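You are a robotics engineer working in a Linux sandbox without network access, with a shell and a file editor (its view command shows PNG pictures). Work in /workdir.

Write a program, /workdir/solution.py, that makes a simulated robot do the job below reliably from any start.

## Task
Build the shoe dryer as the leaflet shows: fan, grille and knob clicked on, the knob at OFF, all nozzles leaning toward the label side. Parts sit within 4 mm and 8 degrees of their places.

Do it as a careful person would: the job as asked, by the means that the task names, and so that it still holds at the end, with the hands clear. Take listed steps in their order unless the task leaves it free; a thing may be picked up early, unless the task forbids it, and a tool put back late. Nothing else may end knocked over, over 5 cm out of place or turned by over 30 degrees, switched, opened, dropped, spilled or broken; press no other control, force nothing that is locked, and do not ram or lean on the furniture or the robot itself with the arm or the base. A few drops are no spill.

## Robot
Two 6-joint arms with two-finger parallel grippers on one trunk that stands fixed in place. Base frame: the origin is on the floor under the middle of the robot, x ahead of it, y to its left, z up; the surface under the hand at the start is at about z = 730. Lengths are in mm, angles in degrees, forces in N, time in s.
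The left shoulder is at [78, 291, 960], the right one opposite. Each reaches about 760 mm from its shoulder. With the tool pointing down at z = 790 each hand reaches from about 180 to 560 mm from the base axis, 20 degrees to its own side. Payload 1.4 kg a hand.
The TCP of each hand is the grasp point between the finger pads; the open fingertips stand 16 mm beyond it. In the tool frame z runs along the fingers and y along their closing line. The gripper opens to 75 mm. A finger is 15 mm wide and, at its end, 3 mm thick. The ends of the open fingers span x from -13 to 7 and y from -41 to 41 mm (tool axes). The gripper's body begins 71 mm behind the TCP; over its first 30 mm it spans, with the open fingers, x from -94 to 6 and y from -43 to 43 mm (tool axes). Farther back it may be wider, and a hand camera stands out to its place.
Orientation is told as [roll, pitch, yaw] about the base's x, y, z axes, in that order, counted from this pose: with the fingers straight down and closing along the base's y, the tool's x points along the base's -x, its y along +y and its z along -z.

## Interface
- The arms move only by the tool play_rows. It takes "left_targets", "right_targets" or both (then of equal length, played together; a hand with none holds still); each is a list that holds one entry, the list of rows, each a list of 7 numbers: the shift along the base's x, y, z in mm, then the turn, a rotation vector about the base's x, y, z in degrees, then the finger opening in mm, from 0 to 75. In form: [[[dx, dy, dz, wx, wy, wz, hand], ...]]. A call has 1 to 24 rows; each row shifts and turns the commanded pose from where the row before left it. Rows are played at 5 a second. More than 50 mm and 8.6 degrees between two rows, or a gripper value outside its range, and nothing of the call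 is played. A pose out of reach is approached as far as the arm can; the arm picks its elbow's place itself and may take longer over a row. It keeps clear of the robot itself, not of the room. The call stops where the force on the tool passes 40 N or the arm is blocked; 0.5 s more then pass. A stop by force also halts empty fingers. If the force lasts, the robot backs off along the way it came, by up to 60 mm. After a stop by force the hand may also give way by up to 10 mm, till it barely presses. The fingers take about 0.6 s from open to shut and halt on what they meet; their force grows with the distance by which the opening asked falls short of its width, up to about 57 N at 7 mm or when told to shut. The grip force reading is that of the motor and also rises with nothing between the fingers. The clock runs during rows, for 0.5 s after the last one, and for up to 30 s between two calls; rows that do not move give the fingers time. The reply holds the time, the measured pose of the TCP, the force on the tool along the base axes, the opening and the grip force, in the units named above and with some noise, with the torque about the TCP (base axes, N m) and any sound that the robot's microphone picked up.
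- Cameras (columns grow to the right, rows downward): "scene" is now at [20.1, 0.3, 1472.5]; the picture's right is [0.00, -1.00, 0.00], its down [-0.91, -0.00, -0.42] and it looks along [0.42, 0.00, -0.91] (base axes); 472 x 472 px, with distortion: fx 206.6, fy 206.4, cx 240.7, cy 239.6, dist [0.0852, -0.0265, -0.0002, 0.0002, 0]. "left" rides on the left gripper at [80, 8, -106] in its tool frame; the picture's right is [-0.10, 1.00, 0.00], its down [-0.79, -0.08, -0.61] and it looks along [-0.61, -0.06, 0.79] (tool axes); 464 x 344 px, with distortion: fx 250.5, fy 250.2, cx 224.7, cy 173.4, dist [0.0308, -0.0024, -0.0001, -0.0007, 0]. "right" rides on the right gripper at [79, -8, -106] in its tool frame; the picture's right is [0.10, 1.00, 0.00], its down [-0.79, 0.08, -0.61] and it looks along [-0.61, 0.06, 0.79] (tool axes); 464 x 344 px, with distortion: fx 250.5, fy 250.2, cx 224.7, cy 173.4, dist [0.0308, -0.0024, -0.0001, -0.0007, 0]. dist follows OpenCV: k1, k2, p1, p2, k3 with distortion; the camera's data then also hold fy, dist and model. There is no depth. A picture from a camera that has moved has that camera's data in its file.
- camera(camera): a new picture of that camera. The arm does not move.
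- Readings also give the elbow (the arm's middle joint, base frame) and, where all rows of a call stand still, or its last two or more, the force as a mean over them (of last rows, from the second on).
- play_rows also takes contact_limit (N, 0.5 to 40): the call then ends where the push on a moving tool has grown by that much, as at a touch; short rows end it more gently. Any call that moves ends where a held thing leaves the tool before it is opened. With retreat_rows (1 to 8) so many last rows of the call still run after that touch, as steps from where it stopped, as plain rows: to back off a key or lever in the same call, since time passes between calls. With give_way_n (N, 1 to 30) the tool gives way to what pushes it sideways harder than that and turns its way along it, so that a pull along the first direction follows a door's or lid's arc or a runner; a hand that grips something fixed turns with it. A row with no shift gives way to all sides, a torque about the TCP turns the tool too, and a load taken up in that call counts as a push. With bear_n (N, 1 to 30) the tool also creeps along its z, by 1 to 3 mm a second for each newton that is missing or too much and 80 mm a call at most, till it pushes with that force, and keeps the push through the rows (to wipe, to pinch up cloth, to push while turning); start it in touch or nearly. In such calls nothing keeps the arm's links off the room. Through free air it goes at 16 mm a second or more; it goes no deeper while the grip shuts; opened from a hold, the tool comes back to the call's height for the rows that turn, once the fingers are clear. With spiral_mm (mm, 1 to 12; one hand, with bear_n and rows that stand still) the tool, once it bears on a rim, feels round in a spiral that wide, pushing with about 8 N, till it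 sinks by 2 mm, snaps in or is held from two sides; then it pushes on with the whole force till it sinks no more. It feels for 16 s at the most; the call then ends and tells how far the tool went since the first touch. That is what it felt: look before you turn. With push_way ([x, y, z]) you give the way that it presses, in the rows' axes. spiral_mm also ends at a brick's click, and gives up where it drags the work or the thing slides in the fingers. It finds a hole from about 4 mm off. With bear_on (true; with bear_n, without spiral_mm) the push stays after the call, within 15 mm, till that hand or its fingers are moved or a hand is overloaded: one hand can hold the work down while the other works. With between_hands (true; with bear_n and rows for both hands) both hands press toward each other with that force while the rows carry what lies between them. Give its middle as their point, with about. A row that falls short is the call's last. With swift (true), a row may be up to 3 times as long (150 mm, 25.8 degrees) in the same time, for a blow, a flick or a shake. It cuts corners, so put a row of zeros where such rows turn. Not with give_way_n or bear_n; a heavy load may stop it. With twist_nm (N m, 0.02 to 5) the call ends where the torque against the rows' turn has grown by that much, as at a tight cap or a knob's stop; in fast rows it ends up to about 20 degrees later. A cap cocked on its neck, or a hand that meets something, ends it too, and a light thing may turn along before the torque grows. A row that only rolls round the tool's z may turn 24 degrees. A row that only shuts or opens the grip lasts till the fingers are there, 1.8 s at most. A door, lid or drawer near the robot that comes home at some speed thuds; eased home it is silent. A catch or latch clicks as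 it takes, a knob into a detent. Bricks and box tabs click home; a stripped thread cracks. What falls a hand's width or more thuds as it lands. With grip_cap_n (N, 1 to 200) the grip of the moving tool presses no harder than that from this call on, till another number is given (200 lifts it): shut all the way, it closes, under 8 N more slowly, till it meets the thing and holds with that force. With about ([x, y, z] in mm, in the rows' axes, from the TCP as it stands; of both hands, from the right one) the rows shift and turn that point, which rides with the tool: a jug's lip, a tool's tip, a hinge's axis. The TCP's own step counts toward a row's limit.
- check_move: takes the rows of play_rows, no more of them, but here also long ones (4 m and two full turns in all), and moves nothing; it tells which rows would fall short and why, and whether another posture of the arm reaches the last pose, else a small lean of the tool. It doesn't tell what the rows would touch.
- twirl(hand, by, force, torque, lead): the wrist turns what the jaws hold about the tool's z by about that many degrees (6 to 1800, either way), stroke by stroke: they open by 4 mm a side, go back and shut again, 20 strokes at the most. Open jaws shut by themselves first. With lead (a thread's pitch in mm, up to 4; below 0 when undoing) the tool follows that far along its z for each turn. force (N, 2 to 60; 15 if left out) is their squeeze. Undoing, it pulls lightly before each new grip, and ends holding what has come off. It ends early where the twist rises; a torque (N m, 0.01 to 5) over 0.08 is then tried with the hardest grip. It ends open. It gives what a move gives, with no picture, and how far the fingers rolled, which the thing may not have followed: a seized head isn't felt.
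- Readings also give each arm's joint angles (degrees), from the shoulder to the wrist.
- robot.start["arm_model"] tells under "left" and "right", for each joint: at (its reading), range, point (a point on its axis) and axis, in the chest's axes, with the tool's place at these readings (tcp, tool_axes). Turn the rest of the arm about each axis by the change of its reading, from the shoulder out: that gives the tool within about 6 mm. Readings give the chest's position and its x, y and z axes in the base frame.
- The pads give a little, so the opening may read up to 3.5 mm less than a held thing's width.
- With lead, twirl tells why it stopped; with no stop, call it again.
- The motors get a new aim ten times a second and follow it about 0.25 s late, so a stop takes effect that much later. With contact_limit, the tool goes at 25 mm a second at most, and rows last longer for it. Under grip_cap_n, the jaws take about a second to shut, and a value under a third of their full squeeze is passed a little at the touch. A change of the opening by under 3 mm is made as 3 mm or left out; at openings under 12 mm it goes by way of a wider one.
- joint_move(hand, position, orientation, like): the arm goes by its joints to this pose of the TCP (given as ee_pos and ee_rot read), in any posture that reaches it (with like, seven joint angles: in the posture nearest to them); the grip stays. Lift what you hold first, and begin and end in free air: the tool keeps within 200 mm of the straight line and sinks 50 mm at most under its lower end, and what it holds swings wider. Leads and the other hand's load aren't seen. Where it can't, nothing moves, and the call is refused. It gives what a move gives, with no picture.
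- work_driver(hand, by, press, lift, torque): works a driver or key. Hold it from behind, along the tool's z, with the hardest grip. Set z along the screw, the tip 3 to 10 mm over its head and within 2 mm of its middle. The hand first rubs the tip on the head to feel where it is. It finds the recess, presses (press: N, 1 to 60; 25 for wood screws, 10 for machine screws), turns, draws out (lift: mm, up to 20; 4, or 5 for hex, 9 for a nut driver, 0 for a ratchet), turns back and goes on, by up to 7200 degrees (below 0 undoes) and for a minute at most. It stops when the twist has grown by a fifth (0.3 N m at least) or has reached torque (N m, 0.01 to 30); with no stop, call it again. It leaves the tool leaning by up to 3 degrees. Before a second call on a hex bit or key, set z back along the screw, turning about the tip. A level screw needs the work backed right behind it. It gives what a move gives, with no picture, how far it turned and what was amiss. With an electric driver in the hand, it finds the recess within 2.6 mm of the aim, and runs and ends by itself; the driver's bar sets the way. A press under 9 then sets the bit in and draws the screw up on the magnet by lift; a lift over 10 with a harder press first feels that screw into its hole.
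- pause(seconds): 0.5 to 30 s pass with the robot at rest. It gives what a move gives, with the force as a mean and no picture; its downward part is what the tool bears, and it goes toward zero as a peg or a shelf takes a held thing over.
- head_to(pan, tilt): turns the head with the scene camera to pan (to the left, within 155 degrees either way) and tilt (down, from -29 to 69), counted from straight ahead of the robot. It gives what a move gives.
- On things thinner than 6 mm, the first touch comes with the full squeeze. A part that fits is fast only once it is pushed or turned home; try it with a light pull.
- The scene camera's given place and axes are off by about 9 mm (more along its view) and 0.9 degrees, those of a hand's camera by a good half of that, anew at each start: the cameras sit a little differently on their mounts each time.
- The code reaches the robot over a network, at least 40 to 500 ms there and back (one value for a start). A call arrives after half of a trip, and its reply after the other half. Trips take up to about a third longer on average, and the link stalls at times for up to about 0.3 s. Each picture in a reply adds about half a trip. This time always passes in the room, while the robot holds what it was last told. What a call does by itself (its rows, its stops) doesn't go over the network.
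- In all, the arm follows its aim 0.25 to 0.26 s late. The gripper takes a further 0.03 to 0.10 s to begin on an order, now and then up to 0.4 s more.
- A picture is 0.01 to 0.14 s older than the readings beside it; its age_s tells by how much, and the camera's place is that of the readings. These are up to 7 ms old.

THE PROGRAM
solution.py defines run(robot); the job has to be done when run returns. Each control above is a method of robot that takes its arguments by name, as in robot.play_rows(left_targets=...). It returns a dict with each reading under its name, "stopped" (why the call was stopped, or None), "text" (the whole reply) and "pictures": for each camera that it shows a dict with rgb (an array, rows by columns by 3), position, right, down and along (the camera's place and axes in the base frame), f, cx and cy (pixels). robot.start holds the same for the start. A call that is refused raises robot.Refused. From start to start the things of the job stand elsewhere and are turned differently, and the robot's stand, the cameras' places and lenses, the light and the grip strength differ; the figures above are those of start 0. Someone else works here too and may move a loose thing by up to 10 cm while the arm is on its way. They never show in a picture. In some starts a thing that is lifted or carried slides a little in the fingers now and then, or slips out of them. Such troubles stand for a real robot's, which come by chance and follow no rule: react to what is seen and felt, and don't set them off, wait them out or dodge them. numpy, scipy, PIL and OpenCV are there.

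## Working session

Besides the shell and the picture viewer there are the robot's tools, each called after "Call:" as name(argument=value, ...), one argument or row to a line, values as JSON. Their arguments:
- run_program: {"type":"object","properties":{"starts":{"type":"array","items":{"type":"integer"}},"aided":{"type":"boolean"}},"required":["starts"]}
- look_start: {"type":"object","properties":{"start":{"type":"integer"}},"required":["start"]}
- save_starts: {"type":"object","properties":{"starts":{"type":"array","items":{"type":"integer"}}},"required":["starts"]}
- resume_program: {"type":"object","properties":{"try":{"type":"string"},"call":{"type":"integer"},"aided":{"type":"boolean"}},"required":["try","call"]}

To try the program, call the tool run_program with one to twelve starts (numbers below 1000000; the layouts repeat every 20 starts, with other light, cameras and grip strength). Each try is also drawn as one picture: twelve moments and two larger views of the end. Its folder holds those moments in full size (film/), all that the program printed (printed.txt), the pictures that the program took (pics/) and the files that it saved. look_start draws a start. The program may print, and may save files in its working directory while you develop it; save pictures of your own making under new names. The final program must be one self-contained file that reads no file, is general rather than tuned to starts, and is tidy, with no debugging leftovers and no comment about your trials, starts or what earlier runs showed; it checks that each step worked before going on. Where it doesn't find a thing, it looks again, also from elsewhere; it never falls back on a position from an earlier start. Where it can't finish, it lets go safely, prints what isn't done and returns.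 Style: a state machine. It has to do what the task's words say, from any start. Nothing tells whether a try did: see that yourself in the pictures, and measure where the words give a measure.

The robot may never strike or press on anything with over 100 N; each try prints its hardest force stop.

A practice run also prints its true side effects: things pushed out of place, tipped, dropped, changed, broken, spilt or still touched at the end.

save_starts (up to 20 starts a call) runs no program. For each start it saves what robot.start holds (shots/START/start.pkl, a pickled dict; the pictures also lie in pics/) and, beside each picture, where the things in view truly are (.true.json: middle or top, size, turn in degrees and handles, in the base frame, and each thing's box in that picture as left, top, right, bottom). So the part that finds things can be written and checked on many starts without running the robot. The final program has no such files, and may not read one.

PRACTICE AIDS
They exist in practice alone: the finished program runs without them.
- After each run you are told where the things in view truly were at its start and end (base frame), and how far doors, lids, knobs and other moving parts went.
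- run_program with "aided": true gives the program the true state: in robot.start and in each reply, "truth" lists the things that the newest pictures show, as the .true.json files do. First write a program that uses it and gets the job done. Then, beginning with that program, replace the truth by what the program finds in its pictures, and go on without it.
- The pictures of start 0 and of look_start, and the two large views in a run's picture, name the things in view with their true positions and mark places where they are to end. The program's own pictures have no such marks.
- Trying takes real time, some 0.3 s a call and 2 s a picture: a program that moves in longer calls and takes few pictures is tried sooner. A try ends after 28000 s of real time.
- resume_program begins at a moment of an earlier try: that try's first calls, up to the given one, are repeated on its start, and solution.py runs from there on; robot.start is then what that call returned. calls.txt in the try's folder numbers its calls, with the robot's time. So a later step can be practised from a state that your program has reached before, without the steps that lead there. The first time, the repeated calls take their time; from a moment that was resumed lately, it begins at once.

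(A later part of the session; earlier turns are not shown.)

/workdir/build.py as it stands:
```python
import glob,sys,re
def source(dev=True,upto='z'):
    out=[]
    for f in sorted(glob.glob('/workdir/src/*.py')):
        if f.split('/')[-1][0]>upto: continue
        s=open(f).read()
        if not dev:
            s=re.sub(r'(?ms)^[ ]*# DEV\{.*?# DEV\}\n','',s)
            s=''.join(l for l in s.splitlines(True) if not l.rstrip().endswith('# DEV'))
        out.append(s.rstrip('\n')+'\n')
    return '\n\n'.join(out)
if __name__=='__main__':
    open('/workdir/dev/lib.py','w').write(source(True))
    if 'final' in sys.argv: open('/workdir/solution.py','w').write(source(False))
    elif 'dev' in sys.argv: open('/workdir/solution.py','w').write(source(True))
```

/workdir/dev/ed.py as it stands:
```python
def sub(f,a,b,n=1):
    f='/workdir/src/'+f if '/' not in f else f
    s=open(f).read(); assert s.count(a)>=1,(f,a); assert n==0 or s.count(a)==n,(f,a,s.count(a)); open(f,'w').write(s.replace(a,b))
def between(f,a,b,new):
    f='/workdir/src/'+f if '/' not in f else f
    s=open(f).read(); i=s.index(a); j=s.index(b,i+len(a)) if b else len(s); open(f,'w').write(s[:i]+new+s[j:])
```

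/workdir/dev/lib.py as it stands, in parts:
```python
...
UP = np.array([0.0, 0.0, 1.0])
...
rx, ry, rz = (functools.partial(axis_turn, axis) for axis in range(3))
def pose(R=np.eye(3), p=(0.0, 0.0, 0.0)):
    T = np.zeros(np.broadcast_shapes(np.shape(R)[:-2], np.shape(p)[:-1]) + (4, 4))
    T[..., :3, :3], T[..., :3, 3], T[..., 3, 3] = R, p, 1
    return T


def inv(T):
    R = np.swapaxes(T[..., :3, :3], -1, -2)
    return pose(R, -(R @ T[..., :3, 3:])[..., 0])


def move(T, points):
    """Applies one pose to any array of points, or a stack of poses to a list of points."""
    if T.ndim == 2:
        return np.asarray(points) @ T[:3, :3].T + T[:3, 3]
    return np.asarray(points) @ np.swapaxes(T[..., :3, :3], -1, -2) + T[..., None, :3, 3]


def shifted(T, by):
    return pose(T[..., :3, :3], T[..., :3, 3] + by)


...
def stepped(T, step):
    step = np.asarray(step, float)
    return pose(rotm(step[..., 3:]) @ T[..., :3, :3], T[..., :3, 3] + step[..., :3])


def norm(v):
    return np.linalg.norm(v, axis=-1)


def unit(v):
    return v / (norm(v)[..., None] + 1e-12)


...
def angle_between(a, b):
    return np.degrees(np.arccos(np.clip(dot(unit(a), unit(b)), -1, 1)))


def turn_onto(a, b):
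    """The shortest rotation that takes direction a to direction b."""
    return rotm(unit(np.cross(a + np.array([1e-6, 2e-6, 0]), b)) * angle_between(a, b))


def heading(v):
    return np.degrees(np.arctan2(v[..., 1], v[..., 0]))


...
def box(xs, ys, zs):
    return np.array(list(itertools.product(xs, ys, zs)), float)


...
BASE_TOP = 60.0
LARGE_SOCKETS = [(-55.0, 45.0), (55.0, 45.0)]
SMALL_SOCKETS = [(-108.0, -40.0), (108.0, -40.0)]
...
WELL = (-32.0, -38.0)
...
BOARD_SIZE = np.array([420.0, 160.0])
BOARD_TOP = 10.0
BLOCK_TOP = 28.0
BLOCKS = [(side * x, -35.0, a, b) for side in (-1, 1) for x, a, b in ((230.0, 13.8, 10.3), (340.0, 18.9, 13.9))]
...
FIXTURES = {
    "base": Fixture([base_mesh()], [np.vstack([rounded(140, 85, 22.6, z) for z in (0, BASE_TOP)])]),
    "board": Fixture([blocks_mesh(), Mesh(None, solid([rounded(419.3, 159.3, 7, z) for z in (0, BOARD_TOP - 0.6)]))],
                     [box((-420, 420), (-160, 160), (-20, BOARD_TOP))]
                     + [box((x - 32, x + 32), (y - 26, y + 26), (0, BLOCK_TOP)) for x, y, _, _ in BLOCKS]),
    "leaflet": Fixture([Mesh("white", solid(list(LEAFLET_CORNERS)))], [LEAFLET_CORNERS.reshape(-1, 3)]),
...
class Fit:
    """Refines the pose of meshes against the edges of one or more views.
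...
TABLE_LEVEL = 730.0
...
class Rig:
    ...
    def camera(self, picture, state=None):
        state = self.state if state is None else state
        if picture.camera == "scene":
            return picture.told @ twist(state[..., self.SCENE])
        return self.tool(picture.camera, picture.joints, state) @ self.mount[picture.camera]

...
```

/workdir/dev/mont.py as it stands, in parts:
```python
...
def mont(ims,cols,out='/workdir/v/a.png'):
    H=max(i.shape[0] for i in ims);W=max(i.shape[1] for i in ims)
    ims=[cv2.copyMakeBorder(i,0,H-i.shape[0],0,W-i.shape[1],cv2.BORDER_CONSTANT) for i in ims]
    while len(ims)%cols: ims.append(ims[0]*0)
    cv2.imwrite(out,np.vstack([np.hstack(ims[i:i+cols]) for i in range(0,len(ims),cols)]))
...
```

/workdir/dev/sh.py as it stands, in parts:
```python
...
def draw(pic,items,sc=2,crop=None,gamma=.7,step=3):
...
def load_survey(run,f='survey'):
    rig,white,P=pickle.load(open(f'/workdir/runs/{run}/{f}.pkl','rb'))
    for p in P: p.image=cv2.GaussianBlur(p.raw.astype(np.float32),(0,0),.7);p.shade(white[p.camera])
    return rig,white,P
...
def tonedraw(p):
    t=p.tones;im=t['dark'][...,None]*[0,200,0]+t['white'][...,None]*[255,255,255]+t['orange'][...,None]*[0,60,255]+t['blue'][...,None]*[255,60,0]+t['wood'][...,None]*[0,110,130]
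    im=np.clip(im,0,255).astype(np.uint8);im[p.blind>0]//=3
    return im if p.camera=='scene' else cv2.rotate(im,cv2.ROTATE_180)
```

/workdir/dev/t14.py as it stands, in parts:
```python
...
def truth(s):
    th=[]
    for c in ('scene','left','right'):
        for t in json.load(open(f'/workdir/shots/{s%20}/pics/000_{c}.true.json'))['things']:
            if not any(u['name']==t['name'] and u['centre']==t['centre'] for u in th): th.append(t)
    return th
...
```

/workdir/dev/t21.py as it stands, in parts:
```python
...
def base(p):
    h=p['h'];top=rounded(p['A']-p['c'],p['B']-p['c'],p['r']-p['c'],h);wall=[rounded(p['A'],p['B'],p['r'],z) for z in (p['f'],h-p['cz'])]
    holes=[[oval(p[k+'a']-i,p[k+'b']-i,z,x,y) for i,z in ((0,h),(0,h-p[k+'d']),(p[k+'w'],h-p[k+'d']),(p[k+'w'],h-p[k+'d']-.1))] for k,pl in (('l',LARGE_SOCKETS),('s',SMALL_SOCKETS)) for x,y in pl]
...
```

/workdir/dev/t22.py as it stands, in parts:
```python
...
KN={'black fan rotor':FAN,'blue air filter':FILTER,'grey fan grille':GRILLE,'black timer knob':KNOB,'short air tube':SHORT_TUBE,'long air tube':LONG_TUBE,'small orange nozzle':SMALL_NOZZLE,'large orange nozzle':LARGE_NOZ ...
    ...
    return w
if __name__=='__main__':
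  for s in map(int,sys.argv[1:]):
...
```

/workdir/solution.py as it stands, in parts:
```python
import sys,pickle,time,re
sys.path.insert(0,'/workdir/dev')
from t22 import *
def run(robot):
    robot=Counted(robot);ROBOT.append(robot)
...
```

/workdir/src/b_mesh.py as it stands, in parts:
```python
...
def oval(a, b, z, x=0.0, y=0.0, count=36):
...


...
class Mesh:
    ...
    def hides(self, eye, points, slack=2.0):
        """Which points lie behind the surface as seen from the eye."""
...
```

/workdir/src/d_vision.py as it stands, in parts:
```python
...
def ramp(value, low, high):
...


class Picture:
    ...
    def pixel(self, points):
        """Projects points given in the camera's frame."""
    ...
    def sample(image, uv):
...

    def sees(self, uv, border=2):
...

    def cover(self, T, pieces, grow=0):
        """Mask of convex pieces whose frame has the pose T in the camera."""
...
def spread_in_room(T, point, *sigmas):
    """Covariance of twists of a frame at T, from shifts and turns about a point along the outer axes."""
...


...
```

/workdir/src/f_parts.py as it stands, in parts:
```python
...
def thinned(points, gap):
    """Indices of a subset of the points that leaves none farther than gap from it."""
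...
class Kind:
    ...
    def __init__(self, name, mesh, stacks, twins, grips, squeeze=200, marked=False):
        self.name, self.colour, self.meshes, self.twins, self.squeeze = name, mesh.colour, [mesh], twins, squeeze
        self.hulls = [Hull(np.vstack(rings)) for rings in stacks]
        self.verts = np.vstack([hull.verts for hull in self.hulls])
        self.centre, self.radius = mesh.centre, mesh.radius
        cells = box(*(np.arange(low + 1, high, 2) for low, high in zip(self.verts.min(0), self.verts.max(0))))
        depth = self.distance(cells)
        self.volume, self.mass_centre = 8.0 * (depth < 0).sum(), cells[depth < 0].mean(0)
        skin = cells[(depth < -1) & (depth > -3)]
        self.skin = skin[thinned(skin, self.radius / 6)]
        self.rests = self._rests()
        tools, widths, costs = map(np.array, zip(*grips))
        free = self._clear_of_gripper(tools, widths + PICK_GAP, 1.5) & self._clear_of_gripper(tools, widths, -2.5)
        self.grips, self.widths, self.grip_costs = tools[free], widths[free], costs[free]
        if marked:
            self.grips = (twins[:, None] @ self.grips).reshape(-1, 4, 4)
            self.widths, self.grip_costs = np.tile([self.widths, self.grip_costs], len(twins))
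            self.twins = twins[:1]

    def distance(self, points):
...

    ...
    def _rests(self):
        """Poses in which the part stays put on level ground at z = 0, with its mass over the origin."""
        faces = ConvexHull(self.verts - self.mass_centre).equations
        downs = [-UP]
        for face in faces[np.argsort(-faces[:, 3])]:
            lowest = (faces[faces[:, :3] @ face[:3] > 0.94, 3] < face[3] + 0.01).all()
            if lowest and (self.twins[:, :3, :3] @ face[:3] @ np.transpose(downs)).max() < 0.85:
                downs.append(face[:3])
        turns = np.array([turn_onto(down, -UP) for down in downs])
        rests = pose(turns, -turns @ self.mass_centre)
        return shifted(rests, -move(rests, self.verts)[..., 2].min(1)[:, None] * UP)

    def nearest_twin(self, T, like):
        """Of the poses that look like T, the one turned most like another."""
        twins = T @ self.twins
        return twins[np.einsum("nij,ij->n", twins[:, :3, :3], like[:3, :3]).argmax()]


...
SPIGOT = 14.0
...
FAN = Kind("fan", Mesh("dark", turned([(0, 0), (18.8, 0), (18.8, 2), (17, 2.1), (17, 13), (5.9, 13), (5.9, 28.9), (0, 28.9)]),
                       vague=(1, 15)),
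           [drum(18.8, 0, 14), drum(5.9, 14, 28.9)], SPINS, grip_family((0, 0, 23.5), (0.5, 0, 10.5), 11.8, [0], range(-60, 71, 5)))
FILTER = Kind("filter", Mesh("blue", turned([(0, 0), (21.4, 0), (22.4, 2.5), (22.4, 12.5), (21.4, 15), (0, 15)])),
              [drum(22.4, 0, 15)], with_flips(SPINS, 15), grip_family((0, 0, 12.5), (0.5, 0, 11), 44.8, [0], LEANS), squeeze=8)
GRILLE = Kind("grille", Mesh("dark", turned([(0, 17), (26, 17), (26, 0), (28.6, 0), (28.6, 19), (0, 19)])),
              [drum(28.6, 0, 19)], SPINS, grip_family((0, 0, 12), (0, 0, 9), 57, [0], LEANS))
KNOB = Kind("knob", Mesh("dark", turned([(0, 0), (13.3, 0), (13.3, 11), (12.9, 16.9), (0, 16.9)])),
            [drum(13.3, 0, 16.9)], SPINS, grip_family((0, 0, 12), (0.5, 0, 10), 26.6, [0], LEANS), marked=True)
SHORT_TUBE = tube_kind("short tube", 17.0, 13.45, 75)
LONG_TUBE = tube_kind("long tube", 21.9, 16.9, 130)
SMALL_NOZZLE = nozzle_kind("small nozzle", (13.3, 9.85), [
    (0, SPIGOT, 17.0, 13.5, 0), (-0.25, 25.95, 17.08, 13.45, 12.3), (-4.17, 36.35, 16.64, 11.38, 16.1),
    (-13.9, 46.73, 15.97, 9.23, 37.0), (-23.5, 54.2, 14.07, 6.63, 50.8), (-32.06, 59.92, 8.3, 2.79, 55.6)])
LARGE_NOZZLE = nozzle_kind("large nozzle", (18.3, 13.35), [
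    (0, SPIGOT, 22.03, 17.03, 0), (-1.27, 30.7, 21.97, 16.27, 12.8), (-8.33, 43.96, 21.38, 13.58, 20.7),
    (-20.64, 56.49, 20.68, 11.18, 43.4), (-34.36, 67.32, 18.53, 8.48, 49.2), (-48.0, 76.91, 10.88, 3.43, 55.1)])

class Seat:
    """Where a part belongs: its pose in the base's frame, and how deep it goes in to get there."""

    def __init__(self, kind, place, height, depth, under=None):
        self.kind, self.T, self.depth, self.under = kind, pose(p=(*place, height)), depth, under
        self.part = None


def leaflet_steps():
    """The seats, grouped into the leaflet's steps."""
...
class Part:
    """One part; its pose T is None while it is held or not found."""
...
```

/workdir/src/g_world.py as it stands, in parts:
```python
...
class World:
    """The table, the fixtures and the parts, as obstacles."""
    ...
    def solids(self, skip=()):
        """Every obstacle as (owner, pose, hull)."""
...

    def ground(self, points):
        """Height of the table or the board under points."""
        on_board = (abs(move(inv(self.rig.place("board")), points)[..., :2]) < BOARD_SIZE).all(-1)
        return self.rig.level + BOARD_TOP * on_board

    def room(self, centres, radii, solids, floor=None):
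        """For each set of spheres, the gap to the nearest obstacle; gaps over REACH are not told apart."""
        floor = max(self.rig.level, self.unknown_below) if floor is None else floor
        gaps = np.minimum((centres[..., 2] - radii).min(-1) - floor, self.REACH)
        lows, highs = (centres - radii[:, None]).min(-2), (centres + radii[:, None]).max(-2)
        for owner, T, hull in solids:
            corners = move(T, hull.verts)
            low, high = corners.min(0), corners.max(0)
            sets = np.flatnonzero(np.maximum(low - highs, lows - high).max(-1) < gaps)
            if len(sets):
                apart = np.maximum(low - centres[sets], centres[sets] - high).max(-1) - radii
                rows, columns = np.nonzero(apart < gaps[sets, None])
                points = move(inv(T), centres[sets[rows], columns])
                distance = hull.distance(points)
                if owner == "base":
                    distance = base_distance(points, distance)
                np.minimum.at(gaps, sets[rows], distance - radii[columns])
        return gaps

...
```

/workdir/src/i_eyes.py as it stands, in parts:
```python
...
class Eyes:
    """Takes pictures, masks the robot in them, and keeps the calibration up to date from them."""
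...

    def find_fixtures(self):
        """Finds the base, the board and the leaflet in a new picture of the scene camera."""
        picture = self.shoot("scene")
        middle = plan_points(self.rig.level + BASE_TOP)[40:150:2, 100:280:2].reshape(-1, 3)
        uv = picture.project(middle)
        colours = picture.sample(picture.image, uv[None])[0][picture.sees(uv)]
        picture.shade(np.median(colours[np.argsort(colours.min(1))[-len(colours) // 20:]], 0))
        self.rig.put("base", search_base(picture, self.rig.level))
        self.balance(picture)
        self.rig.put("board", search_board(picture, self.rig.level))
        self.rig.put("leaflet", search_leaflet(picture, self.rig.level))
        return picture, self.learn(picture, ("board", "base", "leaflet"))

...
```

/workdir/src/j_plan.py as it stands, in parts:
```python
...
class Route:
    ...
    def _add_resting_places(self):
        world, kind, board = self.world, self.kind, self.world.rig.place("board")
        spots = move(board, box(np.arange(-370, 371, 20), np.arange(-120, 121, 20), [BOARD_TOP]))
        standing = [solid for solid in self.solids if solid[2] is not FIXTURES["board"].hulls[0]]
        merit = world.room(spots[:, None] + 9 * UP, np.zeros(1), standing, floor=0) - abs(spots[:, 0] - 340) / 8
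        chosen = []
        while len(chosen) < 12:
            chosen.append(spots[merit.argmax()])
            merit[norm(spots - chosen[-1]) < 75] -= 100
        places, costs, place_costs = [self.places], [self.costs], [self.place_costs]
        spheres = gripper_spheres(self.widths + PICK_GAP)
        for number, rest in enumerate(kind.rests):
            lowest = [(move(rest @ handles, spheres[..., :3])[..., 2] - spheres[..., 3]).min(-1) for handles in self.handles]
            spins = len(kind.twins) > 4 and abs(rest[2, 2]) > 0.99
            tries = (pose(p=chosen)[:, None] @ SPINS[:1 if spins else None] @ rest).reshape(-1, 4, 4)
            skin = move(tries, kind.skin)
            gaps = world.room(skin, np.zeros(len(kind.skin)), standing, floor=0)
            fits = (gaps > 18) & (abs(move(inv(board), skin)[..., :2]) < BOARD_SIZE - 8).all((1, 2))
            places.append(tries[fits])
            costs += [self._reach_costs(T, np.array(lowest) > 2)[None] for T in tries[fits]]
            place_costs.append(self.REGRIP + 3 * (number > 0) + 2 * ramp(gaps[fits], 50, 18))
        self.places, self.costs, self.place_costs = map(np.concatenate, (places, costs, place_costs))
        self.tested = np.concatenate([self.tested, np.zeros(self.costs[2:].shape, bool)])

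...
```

```bash
cd /workdir; cat > /tmp/e.py <<'E'
import sys;sys.path.insert(0,'/workdir/dev')
from ed import *
sub('f_parts.py','downs.append(face[:3])','downs.append(unit(face[:3] * (abs(face[:3]) > 0.09)))')
sub('f_parts.py','''        self.rests = self._rests()
''','''        self.corners = self.verts[thinned(self.verts, 2.5)]
        self.rests = self._rests()
''')
sub('f_parts.py','''        cells = box(*(np.arange(low + 1, high, 2) for low, high in zip(self.verts.min(0), self.verts.max(0))))
''','''        cells = box(*(np.arange(low - 9, high + 10, 2) for low, high in zip(self.verts.min(0), self.verts.max(0))))
''')
sub('f_parts.py','''        self.volume, self.mass_centre = 8.0 * (depth < 0).sum(), cells[depth < 0].mean(0)
        skin = cells[(depth < -1) & (depth > -3)]
        self.skin = skin[thinned(skin, self.radius / 6)]
''','''        self.mass_centre = cells[depth < 0].mean(0)
        skin, halo = cells[(depth < -1) & (depth > -3)], cells[(depth > 5) & (depth < 8)]
        self.skin, self.halo = skin[thinned(skin, self.radius / 6)], halo[thinned(halo, 2 + self.radius / 5)]
''')
sub('f_parts.py','''    def nearest_twin(self''','''    def nearest_rest(self, T):
        """The pose near T in which the part would rest on level ground, and the angle to it."""
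        downs = (self.rests[:, None] @ inv(self.alike))[..., 2, :3].reshape(-1, 3) @ T[:3, :3].T
        nearest = downs[downs[:, 2].argmax()]
        R = turn_onto(nearest, UP) @ T[:3, :3]
        return pose(R, move(T, self.centre) - R @ self.centre), angle_between(nearest, UP)

    def nearest_twin(self''')
sub('f_parts.py','''        self.name, self.colour, self.meshes, self.twins, self.squeeze = name, mesh.colour, [mesh], twins, squeeze
''','''        self.name, self.colour, self.meshes, self.squeeze = name, mesh.colour, [mesh], squeeze
        self.twins = self.alike = twins
''')
sub('f_parts.py','''

class Seat:''','''KINDS = (LONG_TUBE, SHORT_TUBE, GRILLE, FAN, KNOB, LARGE_NOZZLE, SMALL_NOZZLE, FILTER)


class Seat:''')
between('g_world.py','    def ground(self','    def room(','''    def ground(self, points):
        """Height of what a loose part would rest on under points: the table, the board, a holder or the base."""
        on_board, on_base = (move(inv(self.rig.place(name)), points)[..., :2] for name in ("board", "base"))
        height = BOARD_TOP * (abs(on_board) < BOARD_SIZE).all(-1)
        near = (abs(on_board[..., 1] - BLOCKS[0][1]) < 25)
        for x, y, a, b in BLOCKS:
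            on_block = near & (abs(on_board[..., 0] - x) < 31)
            height[on_block] = np.where(norm((on_board[on_block] - (x, y)) / (a + 5, b + 5)) < 1, BLOCK_TOP - SPIGOT, BLOCK_TOP)
        height[(abs(on_base) < (137, 82)).all(-1)] = BOARD_TOP + BASE_TOP
        return self.rig.level + height

    def grounded(self, kind, T):
        """Poses raised or lowered till the part touches the ground."""
        corners = move(T, kind.corners)
        return shifted(T, (self.ground(corners) - corners[..., 2]).max(-1)[..., None] * UP)

''')
sub('j_plan.py','self.REGRIP + 3 * (number > 0) +','self.REGRIP + 3 * (number > 0) + 6 * (number > 2) +')
E
python3 /tmp/e.py
cat > src/i_find.py <<'E'
# ---------------------------------------------------------------- finding parts


def behind_base(rig, eye, points):
    """Which points the base hides from an eye."""
    back = inv(rig.place("base"))
    eye, rays = move(back, eye), move(back, points) - move(back, eye)
    crossings = (np.array([(-139, -84, 0), (139, 84, BASE_TOP - 1)]) - eye)[:, None] / np.where(abs(rays) < 1e-6, 1e-6, rays)
    return np.maximum(crossings.min(0).max(-1), 0) < np.minimum(crossings.max(0).min(-1), 1)


def coverage(picture, kind, T, screens):
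    """How many points of a part a picture could show, and the share of them that has its colour."""
    points = move(inv(picture.T) @ T, kind.skin)
    uv = picture.pixel(points)
    shown = picture.sees(uv) & (points[:, 2] > 20)
    for mesh, place in screens:
        back = inv(place)
        shown[shown] = ~mesh.hides(back[:3, 3], move(back, points[shown]))
    return shown.mean(), picture.sample(picture.tones[kind.colour], uv[None])[0][shown].sum() / max(shown.sum(), 1)


def read_line(picture, T):
    """The turn from a knob's y axis to its white line, and that line's contrast; T is its pose in the camera."""
    eye = inv(T)[:3, 3] - KNOB.verts[:, 2].max() * UP
    turns = np.arange(-180, 180, 2)
    uv = picture.pixel(move(T, np.linspace((0, 3.5, 17), (0, 10, 17), 9) @ rz(-turns)))
    shown = picture.sees(uv)
    if angle_between(eye, UP) > 74 or shown.mean() < 0.9:
        return None
    light = picture.sample(picture.bright, uv)
    excess = ((light - np.median(light)) * shown).mean(1)
    peak = np.maximum(excess - excess.max() / 2, 0) * (abs((turns - turns[excess.argmax()] + 180) % 360 - 180) < 40)
    return heading(peak @ rz(turns)[:, :2, 0]), excess.max() / (np.median(light) + 0.1)


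class Search:
    """Finds loose parts in calibrated pictures: votes of their colour in space propose poses, edges decide."""

    CELL = 5.0
    LOW = np.array([160.0, -660.0, TABLE_LEVEL - 3])
    SHAPE = (132, 264, 31)

    def __init__(self, eyes, pictures):
        self.eyes, self.world, self.rng, self.pictures = eyes, eyes.world, eyes.rng, pictures
        cells = self.LOW + self.CELL * np.indices(self.SHAPE).reshape(3, -1).T
        self.cells = cells[cells[:, 2] > self.world.ground(cells) - 3]
        self.colours = ("dark", "orange", "blue")
        hits, misses = np.zeros((2, len(self.cells), 3), np.float32)
        for picture in sorted(pictures, key=lambda picture: picture.camera != "scene"):
            shown, tones = self._tones(picture)
            hits[shown] += tones
            misses[shown] += 1 - tones.max(1, keepdims=True)
            alive = misses[:, 0] < 2.8
            self.cells, hits, misses = self.cells[alive], hits[alive], misses[alive]
        self.votes = np.zeros((3, *self.SHAPE), np.float32)
        shares = hits / (hits.max(1, keepdims=True) + 2.5 * misses + 0.3)
        self.index = tuple(np.round((self.cells - self.LOW) / self.CELL).astype(int).T)
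        self.votes[:, *self.index] = shares.T
        for _, T, hull in self.world.solids(["board", "base"]):
            self._clear(T, hull)

    def _tones(self, picture):
        """The cells that a picture shows, and their tones there."""
        known = [move(part.T, hull.verts) for part in self.world.parts if part.T is not None for hull in part.kind.hulls]
        points = move(inv(picture.T), self.cells)
        shown = np.flatnonzero((points[:, 2] > 40) & (abs(points[:, :2]).max(1) < 1.3 * points[:, 2]))
        uv = picture.pixel(points[shown])
        inside = picture.sees(uv)
        shown, (u, v) = shown[inside], np.round(uv[inside]).astype(int).T
        free = (picture.cover(inv(picture.T), known)[v, u] == 0) & ~behind_base(self.world.rig, picture.T[:3, 3], self.cells[shown])
        return shown[free], np.dstack([picture.tones[colour] for colour in self.colours])[v[free], u[free]]

    def _clear(self, T, hull):
        corners = move(T, hull.verts)
        near = np.flatnonzero(((self.cells > corners.min(0) - 5) & (self.cells < corners.max(0) + 5)).all(1))
        near = near[hull.distance(move(inv(T), self.cells[near])) < 4]
        self.votes[:, *(index[near] for index in self.index)] = 0

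    def _scores(self, kind, poses):
        volume = self.votes[self.colours.index(kind.colour)]
        skin, halo = (ndimage.map_coordinates(volume, np.moveaxis((move(poses, points) - self.LOW) / self.CELL, -1, 0), order=1)
                      for points in (kind.skin, kind.halo))
        return skin.mean(-1) - 0.9 * halo.mean(-1)

    def _refine(self, kind, T):
        """The best pose on the ground near T, tilted only where that pays."""
        best = np.zeros((1, 6))
        for scale in (1, 0.7, 0.45, 0.25):
            tilting = self.rng.random((200, 1)) < 0.4
            noise = self.rng.normal(size=(200, 6)) * scale * np.where(tilting, (4, 4, 0, 14, 14, 8), (5, 5, 0, 0, 0, 14))
            steps = np.vstack([best, best[self.rng.integers(len(best), size=200)] + noise])
            poses = self.world.grounded(kind, stepped(T @ pose(p=kind.centre), steps) @ pose(p=-kind.centre))
            scores = self._scores(kind, poses) - 0.03 * np.tanh(norm(steps[:, 3:5]) / 6)
            order = np.argsort(-scores)
            best = steps[order[:8]]
        return scores[order[0]], poses[order[0]]

    def proposals(self, kind, count=10):
        """Poses that differ from each other, the likeliest first."""
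        votes = self.votes[self.colours.index(kind.colour), *self.index]
        spots = self.cells[(votes > 0.45) & (abs(self.cells[:, 2] - self.world.ground(self.cells) - 11) < 5)] * [1, 1, 0]
        if not len(spots):
            return []
        spots = spots[thinned(spots, 9)[:400]]
        turns = [rz(np.arange(0, 1 if len(kind.alike) > 4 and abs(rest[2, 2]) > 0.99 else 360, 20)) @ rest[:3, :3]
                 for rest in kind.rests]
        turns = np.concatenate(turns)
        poses = (pose(p=spots)[:, None] @ pose(turns, -turns @ kind.mass_centre)).reshape(-1, 4, 4)
        poses = self.world.grounded(kind, poses[self._plausible(kind, poses)])
        scores, found = self._scores(kind, poses), []
        while len(found) < count and len(poses):
            T = poses[scores.argmax()]
            found.append(self._refine(kind, T))
            other = ~kind.same(poses, T, 18, 45)
            poses, scores = poses[other], scores[other]
        found.sort(key=lambda entry: -entry[0])
        return [T for i, (score, T) in enumerate(found) if score > 0.25 and not any(kind.same(U, T, 6, 20) for _, U in found[:i])]

    def _plausible(self, kind, poses, count=2500):
        """The poses whose footprints hold most votes."""
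        plan = self.votes[self.colours.index(kind.colour)].max(-1)
        places = (move(poses, kind.skin[:24])[..., :2] - self.LOW[:2]) / self.CELL
        return np.argsort(-ndimage.map_coordinates(plan, np.moveaxis(places, -1, 0), order=0).mean(-1))[:count]

    def locate(self, part):
        """Gives a part the best pose that the pictures bear out; tells whether there was one."""
        kind, results = part.kind, []
        for T in self.proposals(kind):
            if len(results) < 3 or max(result[0] for result in results) < 0.75:
                results.append(self.eyes.fit_loose(kind, T, self.pictures))
        quality, T = max(results, key=lambda result: result[0], default=(0, None))
        print('   ', kind.name, [round(float(r[0]), 2) for r in results], None if T is None else move(T, kind.centre).round())  # DEV
        if quality < 0.5:
            return False
        part.T = T
        for hull in kind.hulls:
            self._clear(T, hull)
        return True
E
cat > /tmp/e.py <<'E'
import sys;sys.path.insert(0,'/workdir/dev')
from ed import *
sub('f_parts.py','''    def nearest_twin(self''','''    def same(self, poses, T, shift, turn):
        """Which poses look like T, within a shift and a turn."""
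        traces = np.einsum("...ij,nij->...n", poses[..., :3, :3], (T @ self.alike)[:, :3, :3]).max(-1)
        apart = norm(poses[..., :3, :3] @ self.centre + poses[..., :3, 3] - move(T, self.centre))
        return (apart < shift) & (traces > 1 + 2 * np.cos(np.radians(turn)))

    def nearest_twin(self''')
sub('i_eyes.py','''    def find_fixtures(self):''','''    def fit_loose(self, kind, T, pictures, skip=()):
        """Fits a loose part near T to the nearest pictures that show it; returns how well, and its pose."""
        views, shares = [], []
        for picture in sorted(pictures, key=lambda picture: norm(picture.T[:3, 3] - T[:3, 3])):
            screens = self.screens(picture, skip)
            shown, share = coverage(picture, kind, T, screens)
            if shown > 0.45 and len(views) < 5:
                views.append((picture, inv(picture.T), screens, 0.8))
                shares.append(share)
        if not views:
            return 0.0, T
        fit = Fit(views, kind.meshes, T, spread_in_room(T, kind.centre, 6, 6, 4, 10, 10, 12), (6, 4, 3, 2, 2))
        rest, askew = kind.nearest_rest(fit.T)
        rest = self.world.grounded(kind, rest)
        if askew < 12 and abs(rest[2, 3] - fit.T[2, 3]) < 6:
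            flat = Fit(views, kind.meshes, rest, spread_in_room(rest, kind.centre, 3, 3, 0.8, 0.5, 0.5, 6), (3, 2, 2))
            fit = flat if flat.quality > fit.quality - 0.05 else fit
        share = np.mean([coverage(picture, kind, fit.T, screens)[1] for picture, _, screens, _ in views])
        floating = abs(self.world.grounded(kind, fit.T)[2, 3] - fit.T[2, 3])
        return fit.quality * ramp(share, 0.35, 0.75) * ramp(floating, 22, 5) * ramp(fit.count, 0, 60), fit.T

    def find_fixtures(self):''')
E
python3 /tmp/e.py; python3 build.py
cat > dev/t36.py <<'E'
from t22 import *
def setup(rig,white):
    w=World(rig);w.parts=[Part(s.kind) for st in leaflet_steps() for s in st];w.parts.sort(key=lambda p:KINDS.index(p.kind))
    e=Eyes(None,w,{},np.random.default_rng(0));e.white=white;return w,e
def report(w,s):
    th=[t for t in truth(s) if t['name'] in KN]
    for p in w.parts:
        if p.T is None: print('  MISSING',p.kind.name);continue
        v=move(p.T,p.kind.verts);c=p.centre
        t=min([t for t in th if KN[t['name']] is p.kind],key=lambda t:norm(t['centre']-c),default=None)
        if t is None: print('  no truth',p.kind.name,c);continue
        tilt=angle_between(p.T[:3,2],UP);d=abs(tilt-t['tilt']);d=min(d,abs(180-tilt-t['tilt'])) if 'tube' in t['name'] or 'filter' in t['name'] else d
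        if norm(c-t['centre'])>3.5 or d>4: print('  OFF',p.kind.name,c,(c-t['centre']),round(tilt),t['tilt'])
if __name__=='__main__':
  for s in map(int,sys.argv[1:]):
    rig,white,P=load_survey(f'012_start{s}','survey2');P=P[:36:2]+P[36:];w,e=setup(rig,white);t=time.time()
    S=Search(e,P);print('layout',s,len(S.cells),round(time.time()-t,1))
    for p in w.parts: S.locate(p)
    print(round(time.time()-t,1));report(w,s)
E
python3 dev/t36.py 3 8
```

```text
layout 3 485008 3.8
    long tube [0.82, 0.33, 0.1] [ 382. -417.  805.]
    long tube [0.33, 0.13, 0.13, 0.08, 0.19, 0.19, 0.09, 0.26, 0.13] [241. 109. 747.]
    short tube [0.05, 0.14, 0.3, 0.34, 0.29, 0.15, 0.27, 0.2, 0.17, 0.23] [246. 114. 746.]
    short tube [0.02, 0.11, 0.31, 0.34, 0.36, 0.1, 0.26, 0.19, 0.17, 0.25] [248. 167. 743.]
    grille [0.61, 0.85, 0.07] [356. -55. 749.]
    fan [0.27, 0.27, 0.07, 0.18, 0.34, 0.12, 0.07, 0.08, 0.07, 0.11] [507. -13. 814.]
    knob [0.32, 0.24, 0.31, 0.3, 0.36, 0.08, 0.14, 0.03, 0.09] [499. -11. 816.]
    large nozzle [0.83, 0.47, 0.63] [497. 324. 780.]
    large nozzle [0.46, 0.9, 0.19] [ 469. -389.  758.]
    small nozzle [0.85, 0.9, 0.49] [ 418. -262.  775.]
    small nozzle [0.88, 0.45, 0.41] [496. 238. 771.]
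    filter [0.84, 0.4, 0.28] [327. 175. 748.]
16.8
  MISSING long tube
  MISSING short tube
  MISSING short tube
  MISSING fan
  MISSING knob
  OFF large nozzle [496.9  324.39 780.08] [3.9  0.39 0.08] 0 0
layout 8 471770 3.6
    long tube [0.28, 0.42, 0.2, 0.35, 0.15, 0.26, 0.13, 0.11, 0.21, 0.01] [671. 301. 805.]
    long tube [0.43, 0.33, 0.23, 0.16, 0.23, 0.13, 0.2, 0.11, 0.01] [673. 304. 796.]
    short tube [0.15, 0.11, 0.47, 0.32, 0.38, 0.06, 0.2, 0.18] [387. 630. 743.]
    short tube [0.26, 0.17, 0.48, 0.39, 0.21, 0.11, 0.13, 0.19] [390. 633. 741.]
    grille [0.81, 0.41, 0.28] [ 322. -111.  748.]
    fan [0.13, 0.24, 0.16, 0.23, 0.36, 0.22, 0.21, 0.18] [675. 303. 749.]
    knob [0.23, 0.29, 0.18, 0.22, 0.08, 0.09, 0.2, 0.14, 0.17, 0.14] [666. 307. 746.]
    large nozzle [0.66, 0.29, 0.23, 0.53, 0.16, 0.21, 0.15, 0.09] [448. 252. 780.]
    large nozzle [0.52, 0.21, 0.19, 0.15, 0.16, 0.14, 0.09] [ 483. -371.  780.]
    small nozzle [0.75, 0.48, 0.32] [408. 140. 771.]
    small nozzle [0.55, 0.29, 0.29, 0.23, 0.18, 0.19] [ 418. -286.  771.]
    filter [0.93, 0.94, 0.65] [339. 104. 747.]
17.5
  MISSING long tube
  MISSING long tube
  MISSING short tube
  MISSING short tube
  MISSING fan
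  MISSING knob
  OFF large nozzle [ 482.55 -370.81  780.18] [3.55 1.19 0.18] 0 0
```

```bash
cd /workdir; cat > dev/t37.py <<'E'
from t36 import *
s=int(sys.argv[1])
rig,white,P=load_survey(f'012_start{s}','survey2');P=P[:36:2]+P[36:];w,e=setup(rig,white)
S=Search(e,P)
v=S.votes.max(-1)[[2,0,1]].transpose(1,2,0)[::-1,::-1];v=cv2.resize((v*255).astype(np.uint8),None,fx=3.5,fy=3.5,interpolation=cv2.INTER_NEAREST)
ims=[]
for i in (3,5,6,14): ims+=[draw(P[i],[],sc=1),tonedraw(P[i]).astype(np.uint8)]
mont(ims,4,'/tmp/m.png');mont([v,cv2.imread('/tmp/m.png')],1)
print([(t['name'][:9],np.round(t['centre']).tolist(),t['tilt']) for t in truth(s) if t['name'] in KN])
E
python3 dev/t37.py 3
```

```text
[('blue air ', [324.0, 174.0, 747.0], 0), ('short air', [624.0, 261.0, 777.0], 0), ('small ora', [493.0, 238.0, 771.0], 0), ('short air', [543.0, -283.0, 777.0], 0), ('small ora', [417.0, -262.0, 775.0], 0), ('long air ', [624.0, 194.0, 805.0], 0), ('large ora', [493.0, 324.0, 780.0], 0), ('long air ', [382.0, -417.0, 805.0], 0), ('large ora', [469.0, -389.0, 756.0], 67), ('black fan', [343.0, 306.0, 754.0], 0), ('grey fan ', [355.0, -56.0, 749.0], 0), ('black tim', [345.0, -186.0, 748.0], 0)]
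```

View /workdir/v/a.png

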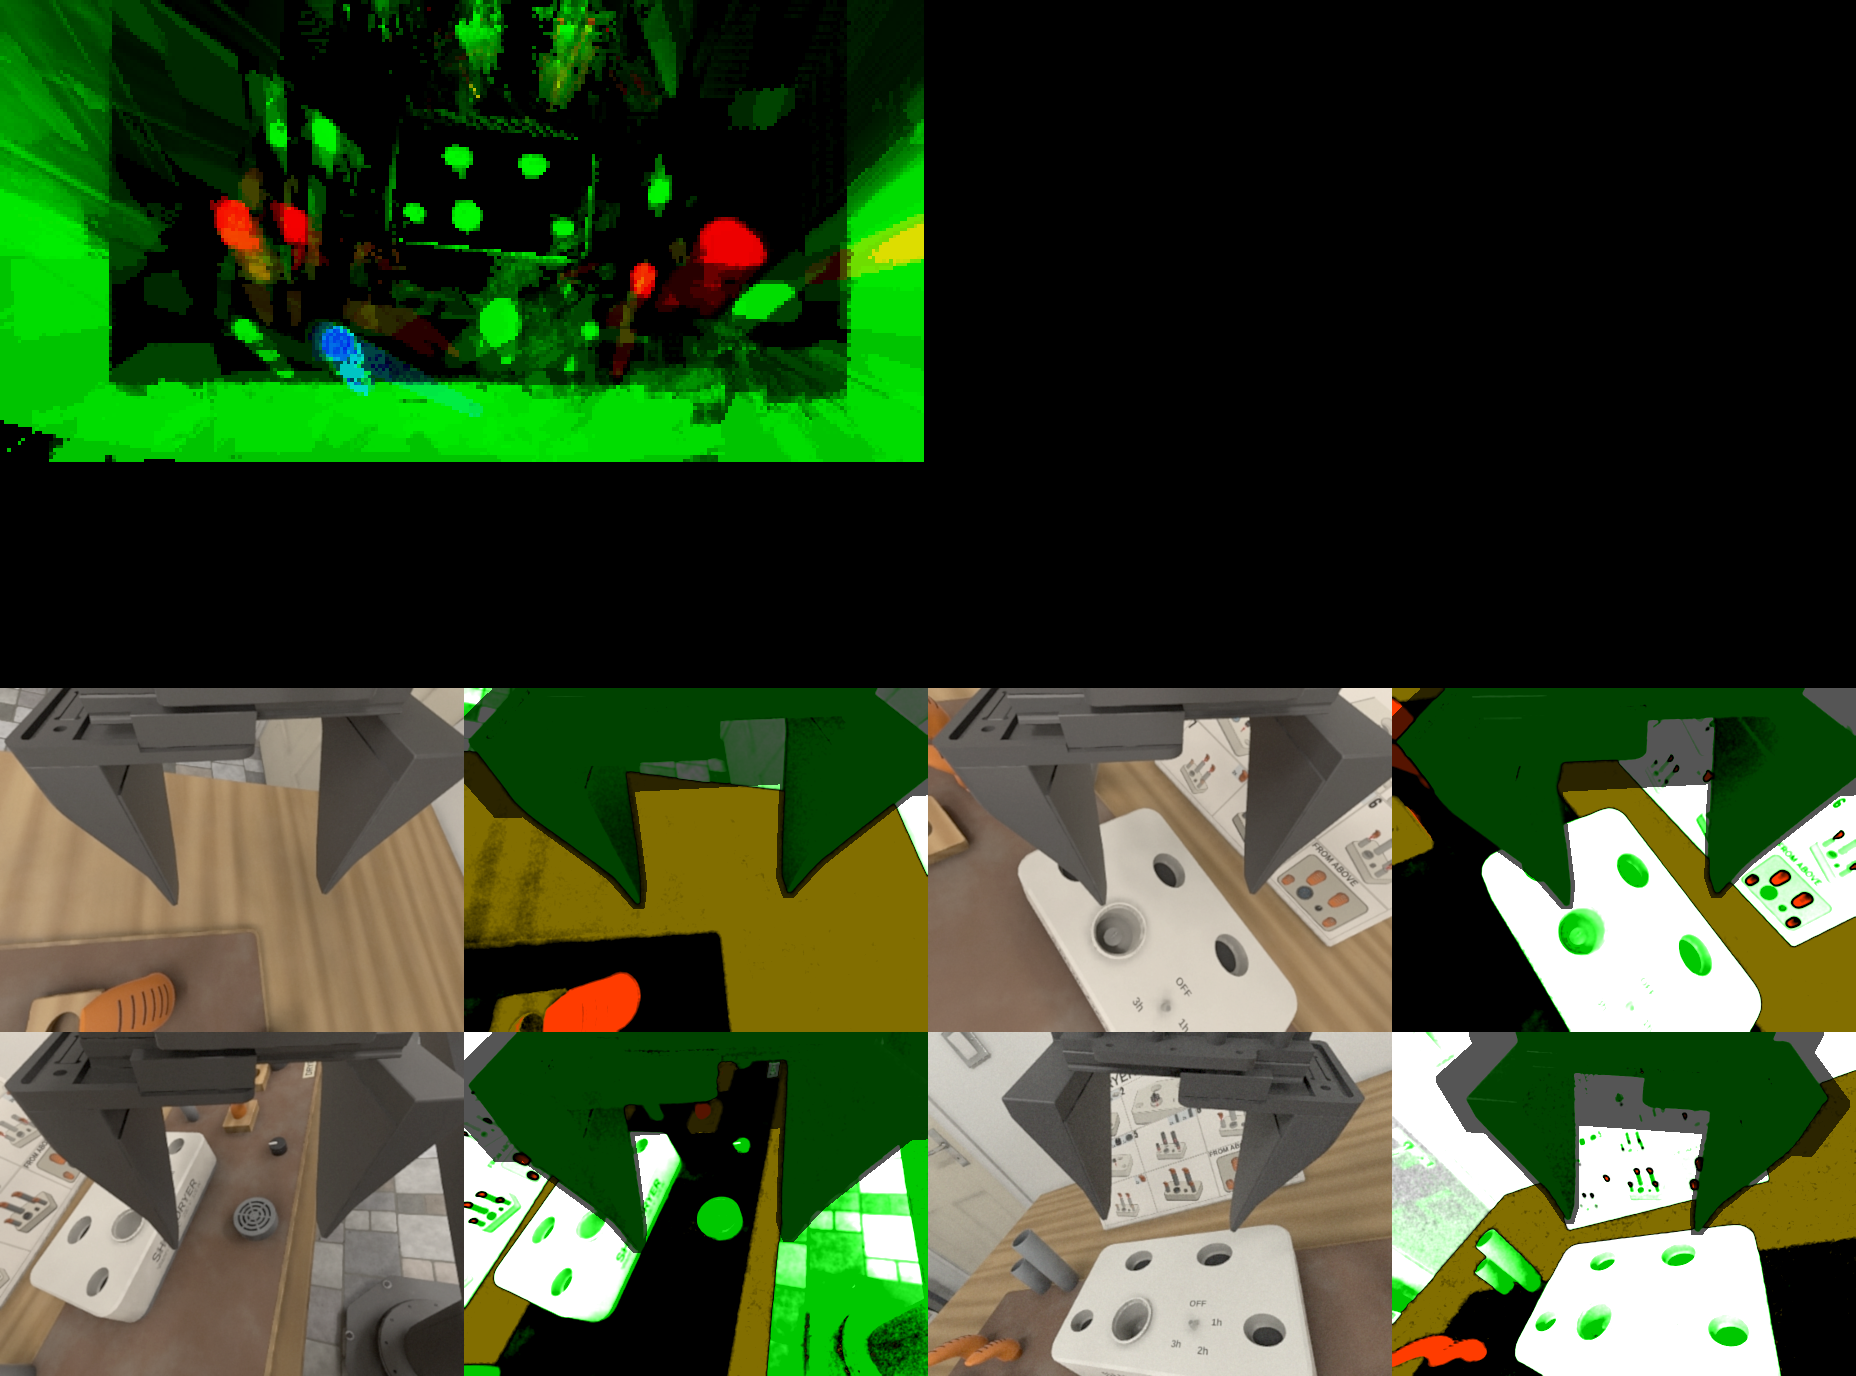

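```bash
cd /workdir; cat > /tmp/e.py <<'E'
import sys;sys.path.insert(0,'/workdir/dev')
from ed import *
between('i_find.py','    def proposals(','    def locate(','''    def spots(self, colour, count=300):
        """Places just over the ground where a colour has more votes than all around, the clearest first."""
        volume = self.votes[self.colours.index(colour)]
        around = ndimage.uniform_filter(volume, (17, 17, 1), mode="nearest")
        contrast = (ndimage.uniform_filter(volume, (3, 3, 1)) - 1.3 * around)[self.index]
        contrast *= abs(self.cells[:, 2] - self.world.ground(self.cells) - 10) < 2.6
        order = np.argsort(-contrast)[:4 * count]
        spots = self.cells[order[contrast[order] > 0.2]]
        return spots[np.sort(thinned(spots, 7.5)[:count])] if len(spots) else spots

    def proposals(self, kind, count=8):
        """Poses that differ from each other, the likeliest first."""
        spots = self.spots(kind.colour)
        if not len(spots):
            return []
        spots[:, 2] = self.world.ground(spots)
        rests = np.concatenate([pose(rz(np.arange(0, 1 if len(kind.alike) > 4 and abs(rest[2, 2]) > 0.99 else 360, 15))) @ rest
                                for rest in kind.rests])
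        poses = (pose(p=spots)[:, None] @ rests).reshape(-1, 4, 4)
        poses = self.world.grounded(kind, poses[np.argsort(-self._scores(kind, poses, 20))[:1500]])
        scores, found = self._scores(kind, poses), []
        while len(found) < count and len(poses):
            T = poses[scores.argmax()]
            found.append(self._refine(kind, T))
            other = ~kind.same(poses, T, 20, 45)
            poses, scores = poses[other], scores[other]
        found.sort(key=lambda entry: -entry[0])
        return [T for i, (score, T) in enumerate(found) if score > 0.25 and not any(kind.same(U, T, 6, 20) for _, U in found[:i])]

''')
between('i_find.py','    def _scores(','    def _refine(','''    def _scores(self, kind, poses, count=None):
        volume = self.votes[self.colours.index(kind.colour)]
        places = (np.moveaxis((move(poses, points[:count]) - self.LOW) / self.CELL, -1, 0) for points in (kind.skin, kind.halo))
        skin, halo = (ndimage.map_coordinates(volume, at, order=1, mode="nearest") for at in places)
        return skin.mean(-1) - 0.9 * halo.mean(-1)

''')
sub('i_find.py','''        points = move(inv(picture.T), self.cells)
''','''        known += [move(self.world.rig.place("base"), oval(25, 25, BASE_TOP, *at)) for at in (WELL, *LARGE_SOCKETS, *SMALL_SOCKETS)]
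        points = move(inv(picture.T), self.cells)
''')
sub('i_find.py','''        self.cells = cells[cells[:, 2] > self.world.ground(cells) - 3]
''','''        off_base = FIXTURES["base"].hulls[0].distance(move(inv(self.world.rig.place("base")), cells + 6 * UP))
        self.cells = cells[(cells[:, 2] > self.world.ground(cells) - 3) & (off_base > 3)]
''')
sub('i_find.py','''class Search:''','''class Search:''')
sub('i_find.py','''    def __init__(self, eyes, pictures):
''','''    colours = ("dark", "orange", "blue")

    def __init__(self, eyes, pictures):
''')
sub('i_find.py','''        self.colours = ("dark", "orange", "blue")
''','')
sub('i_find.py','''    SHAPE = (132, 264, 31)

''','''    SHAPE = (132, 264, 31)
''')
sub('i_find.py','self.colours','self.COLOURS',0);sub('i_find.py','    colours = (','    COLOURS = (')
E
python3 /tmp/e.py; python3 build.py; python3 dev/t36.py 3 8
```

```text
layout 3 484594 4.0
    long tube [0.88, 0.44, 0.33] [627. 194. 805.]
    long tube [0.78, 0.35, 0.21] [ 381. -417.  805.]
    short tube [0.83, 0.88, 0.9] [626. 260. 777.]
    short tube [0.85, 0.0, 0.2] [ 544. -283.  777.]
    grille [0.61, 0.85, 0.0] [356. -55. 750.]
    fan [0.0, 0.0, 0.2, 0.03, 0.07, 0.05, 0.0] [252.   9. 744.]
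    knob [0.39, 0.6, 0.44, 0.39, 0.55, 0.49, 0.13] [ 345. -185.  750.]
    large nozzle [0.82, 0.49, 0.9] [ 469. -389.  757.]
    large nozzle [0.83, 0.29, 0.09] [497. 324. 780.]
    small nozzle [0.86, 0.9, 0.46] [ 418. -262.  775.]
    small nozzle [0.87, 0.43, 0.71] [496. 238. 771.]
    filter [0.82, 0.72, 0.28] [327. 175. 748.]
12.6
  MISSING fan
  OFF knob [ 344.66 -184.92  750.39] [-0.34  1.08  2.39] 86 0
  OFF large nozzle [496.9  324.39 780.09] [3.9  0.39 0.09] 0 0
layout 8 470613 3.9
    long tube [0.4, 0.53, 0.76] [673. 301. 795.]
    long tube [0.6, 0.09, 0.58, 0.08, 0.03, 0.08] [ 355. -376.  805.]
    short tube [0.59, 0.68, 0.6, 0.04] [ 639. -279.  778.]
    short tube [0.62, 0.39, 0.38, 0.05, 0.03, 0.03, 0.04, 0.13] [618. 185. 778.]
    grille [0.8, 0.43, 0.05] [ 322. -111.  748.]
    fan [0.19, 0.14, 0.0, 0.05, 0.0, 0.05, 0.12, 0.15] [249. 377. 745.]
    knob [0.05, 0.18, 0.08, 0.08, 0.29, 0.03, 0.1, 0.07] [438. 363. 752.]
    large nozzle [0.66, 0.31, 0.24, 0.21, 0.2, 0.12] [448. 252. 780.]
    large nozzle [0.53, 0.21, 0.13, 0.11, 0.14, 0.13] [ 483. -371.  780.]
    small nozzle [0.76, 0.44, 0.4] [408. 140. 771.]
    small nozzle [0.55, 0.34, 0.3, 0.2, 0.17] [ 418. -286.  771.]
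    filter [0.94, 0.69, 0.27] [339. 104. 747.]
14.3
  OFF short tube [ 638.88 -278.68  777.51] [2.88 2.32 0.51] 0 0
  MISSING fan
  MISSING knob
  OFF large nozzle [ 482.54 -370.85  780.2 ] [3.54 1.15 0.2 ] 0 0
```

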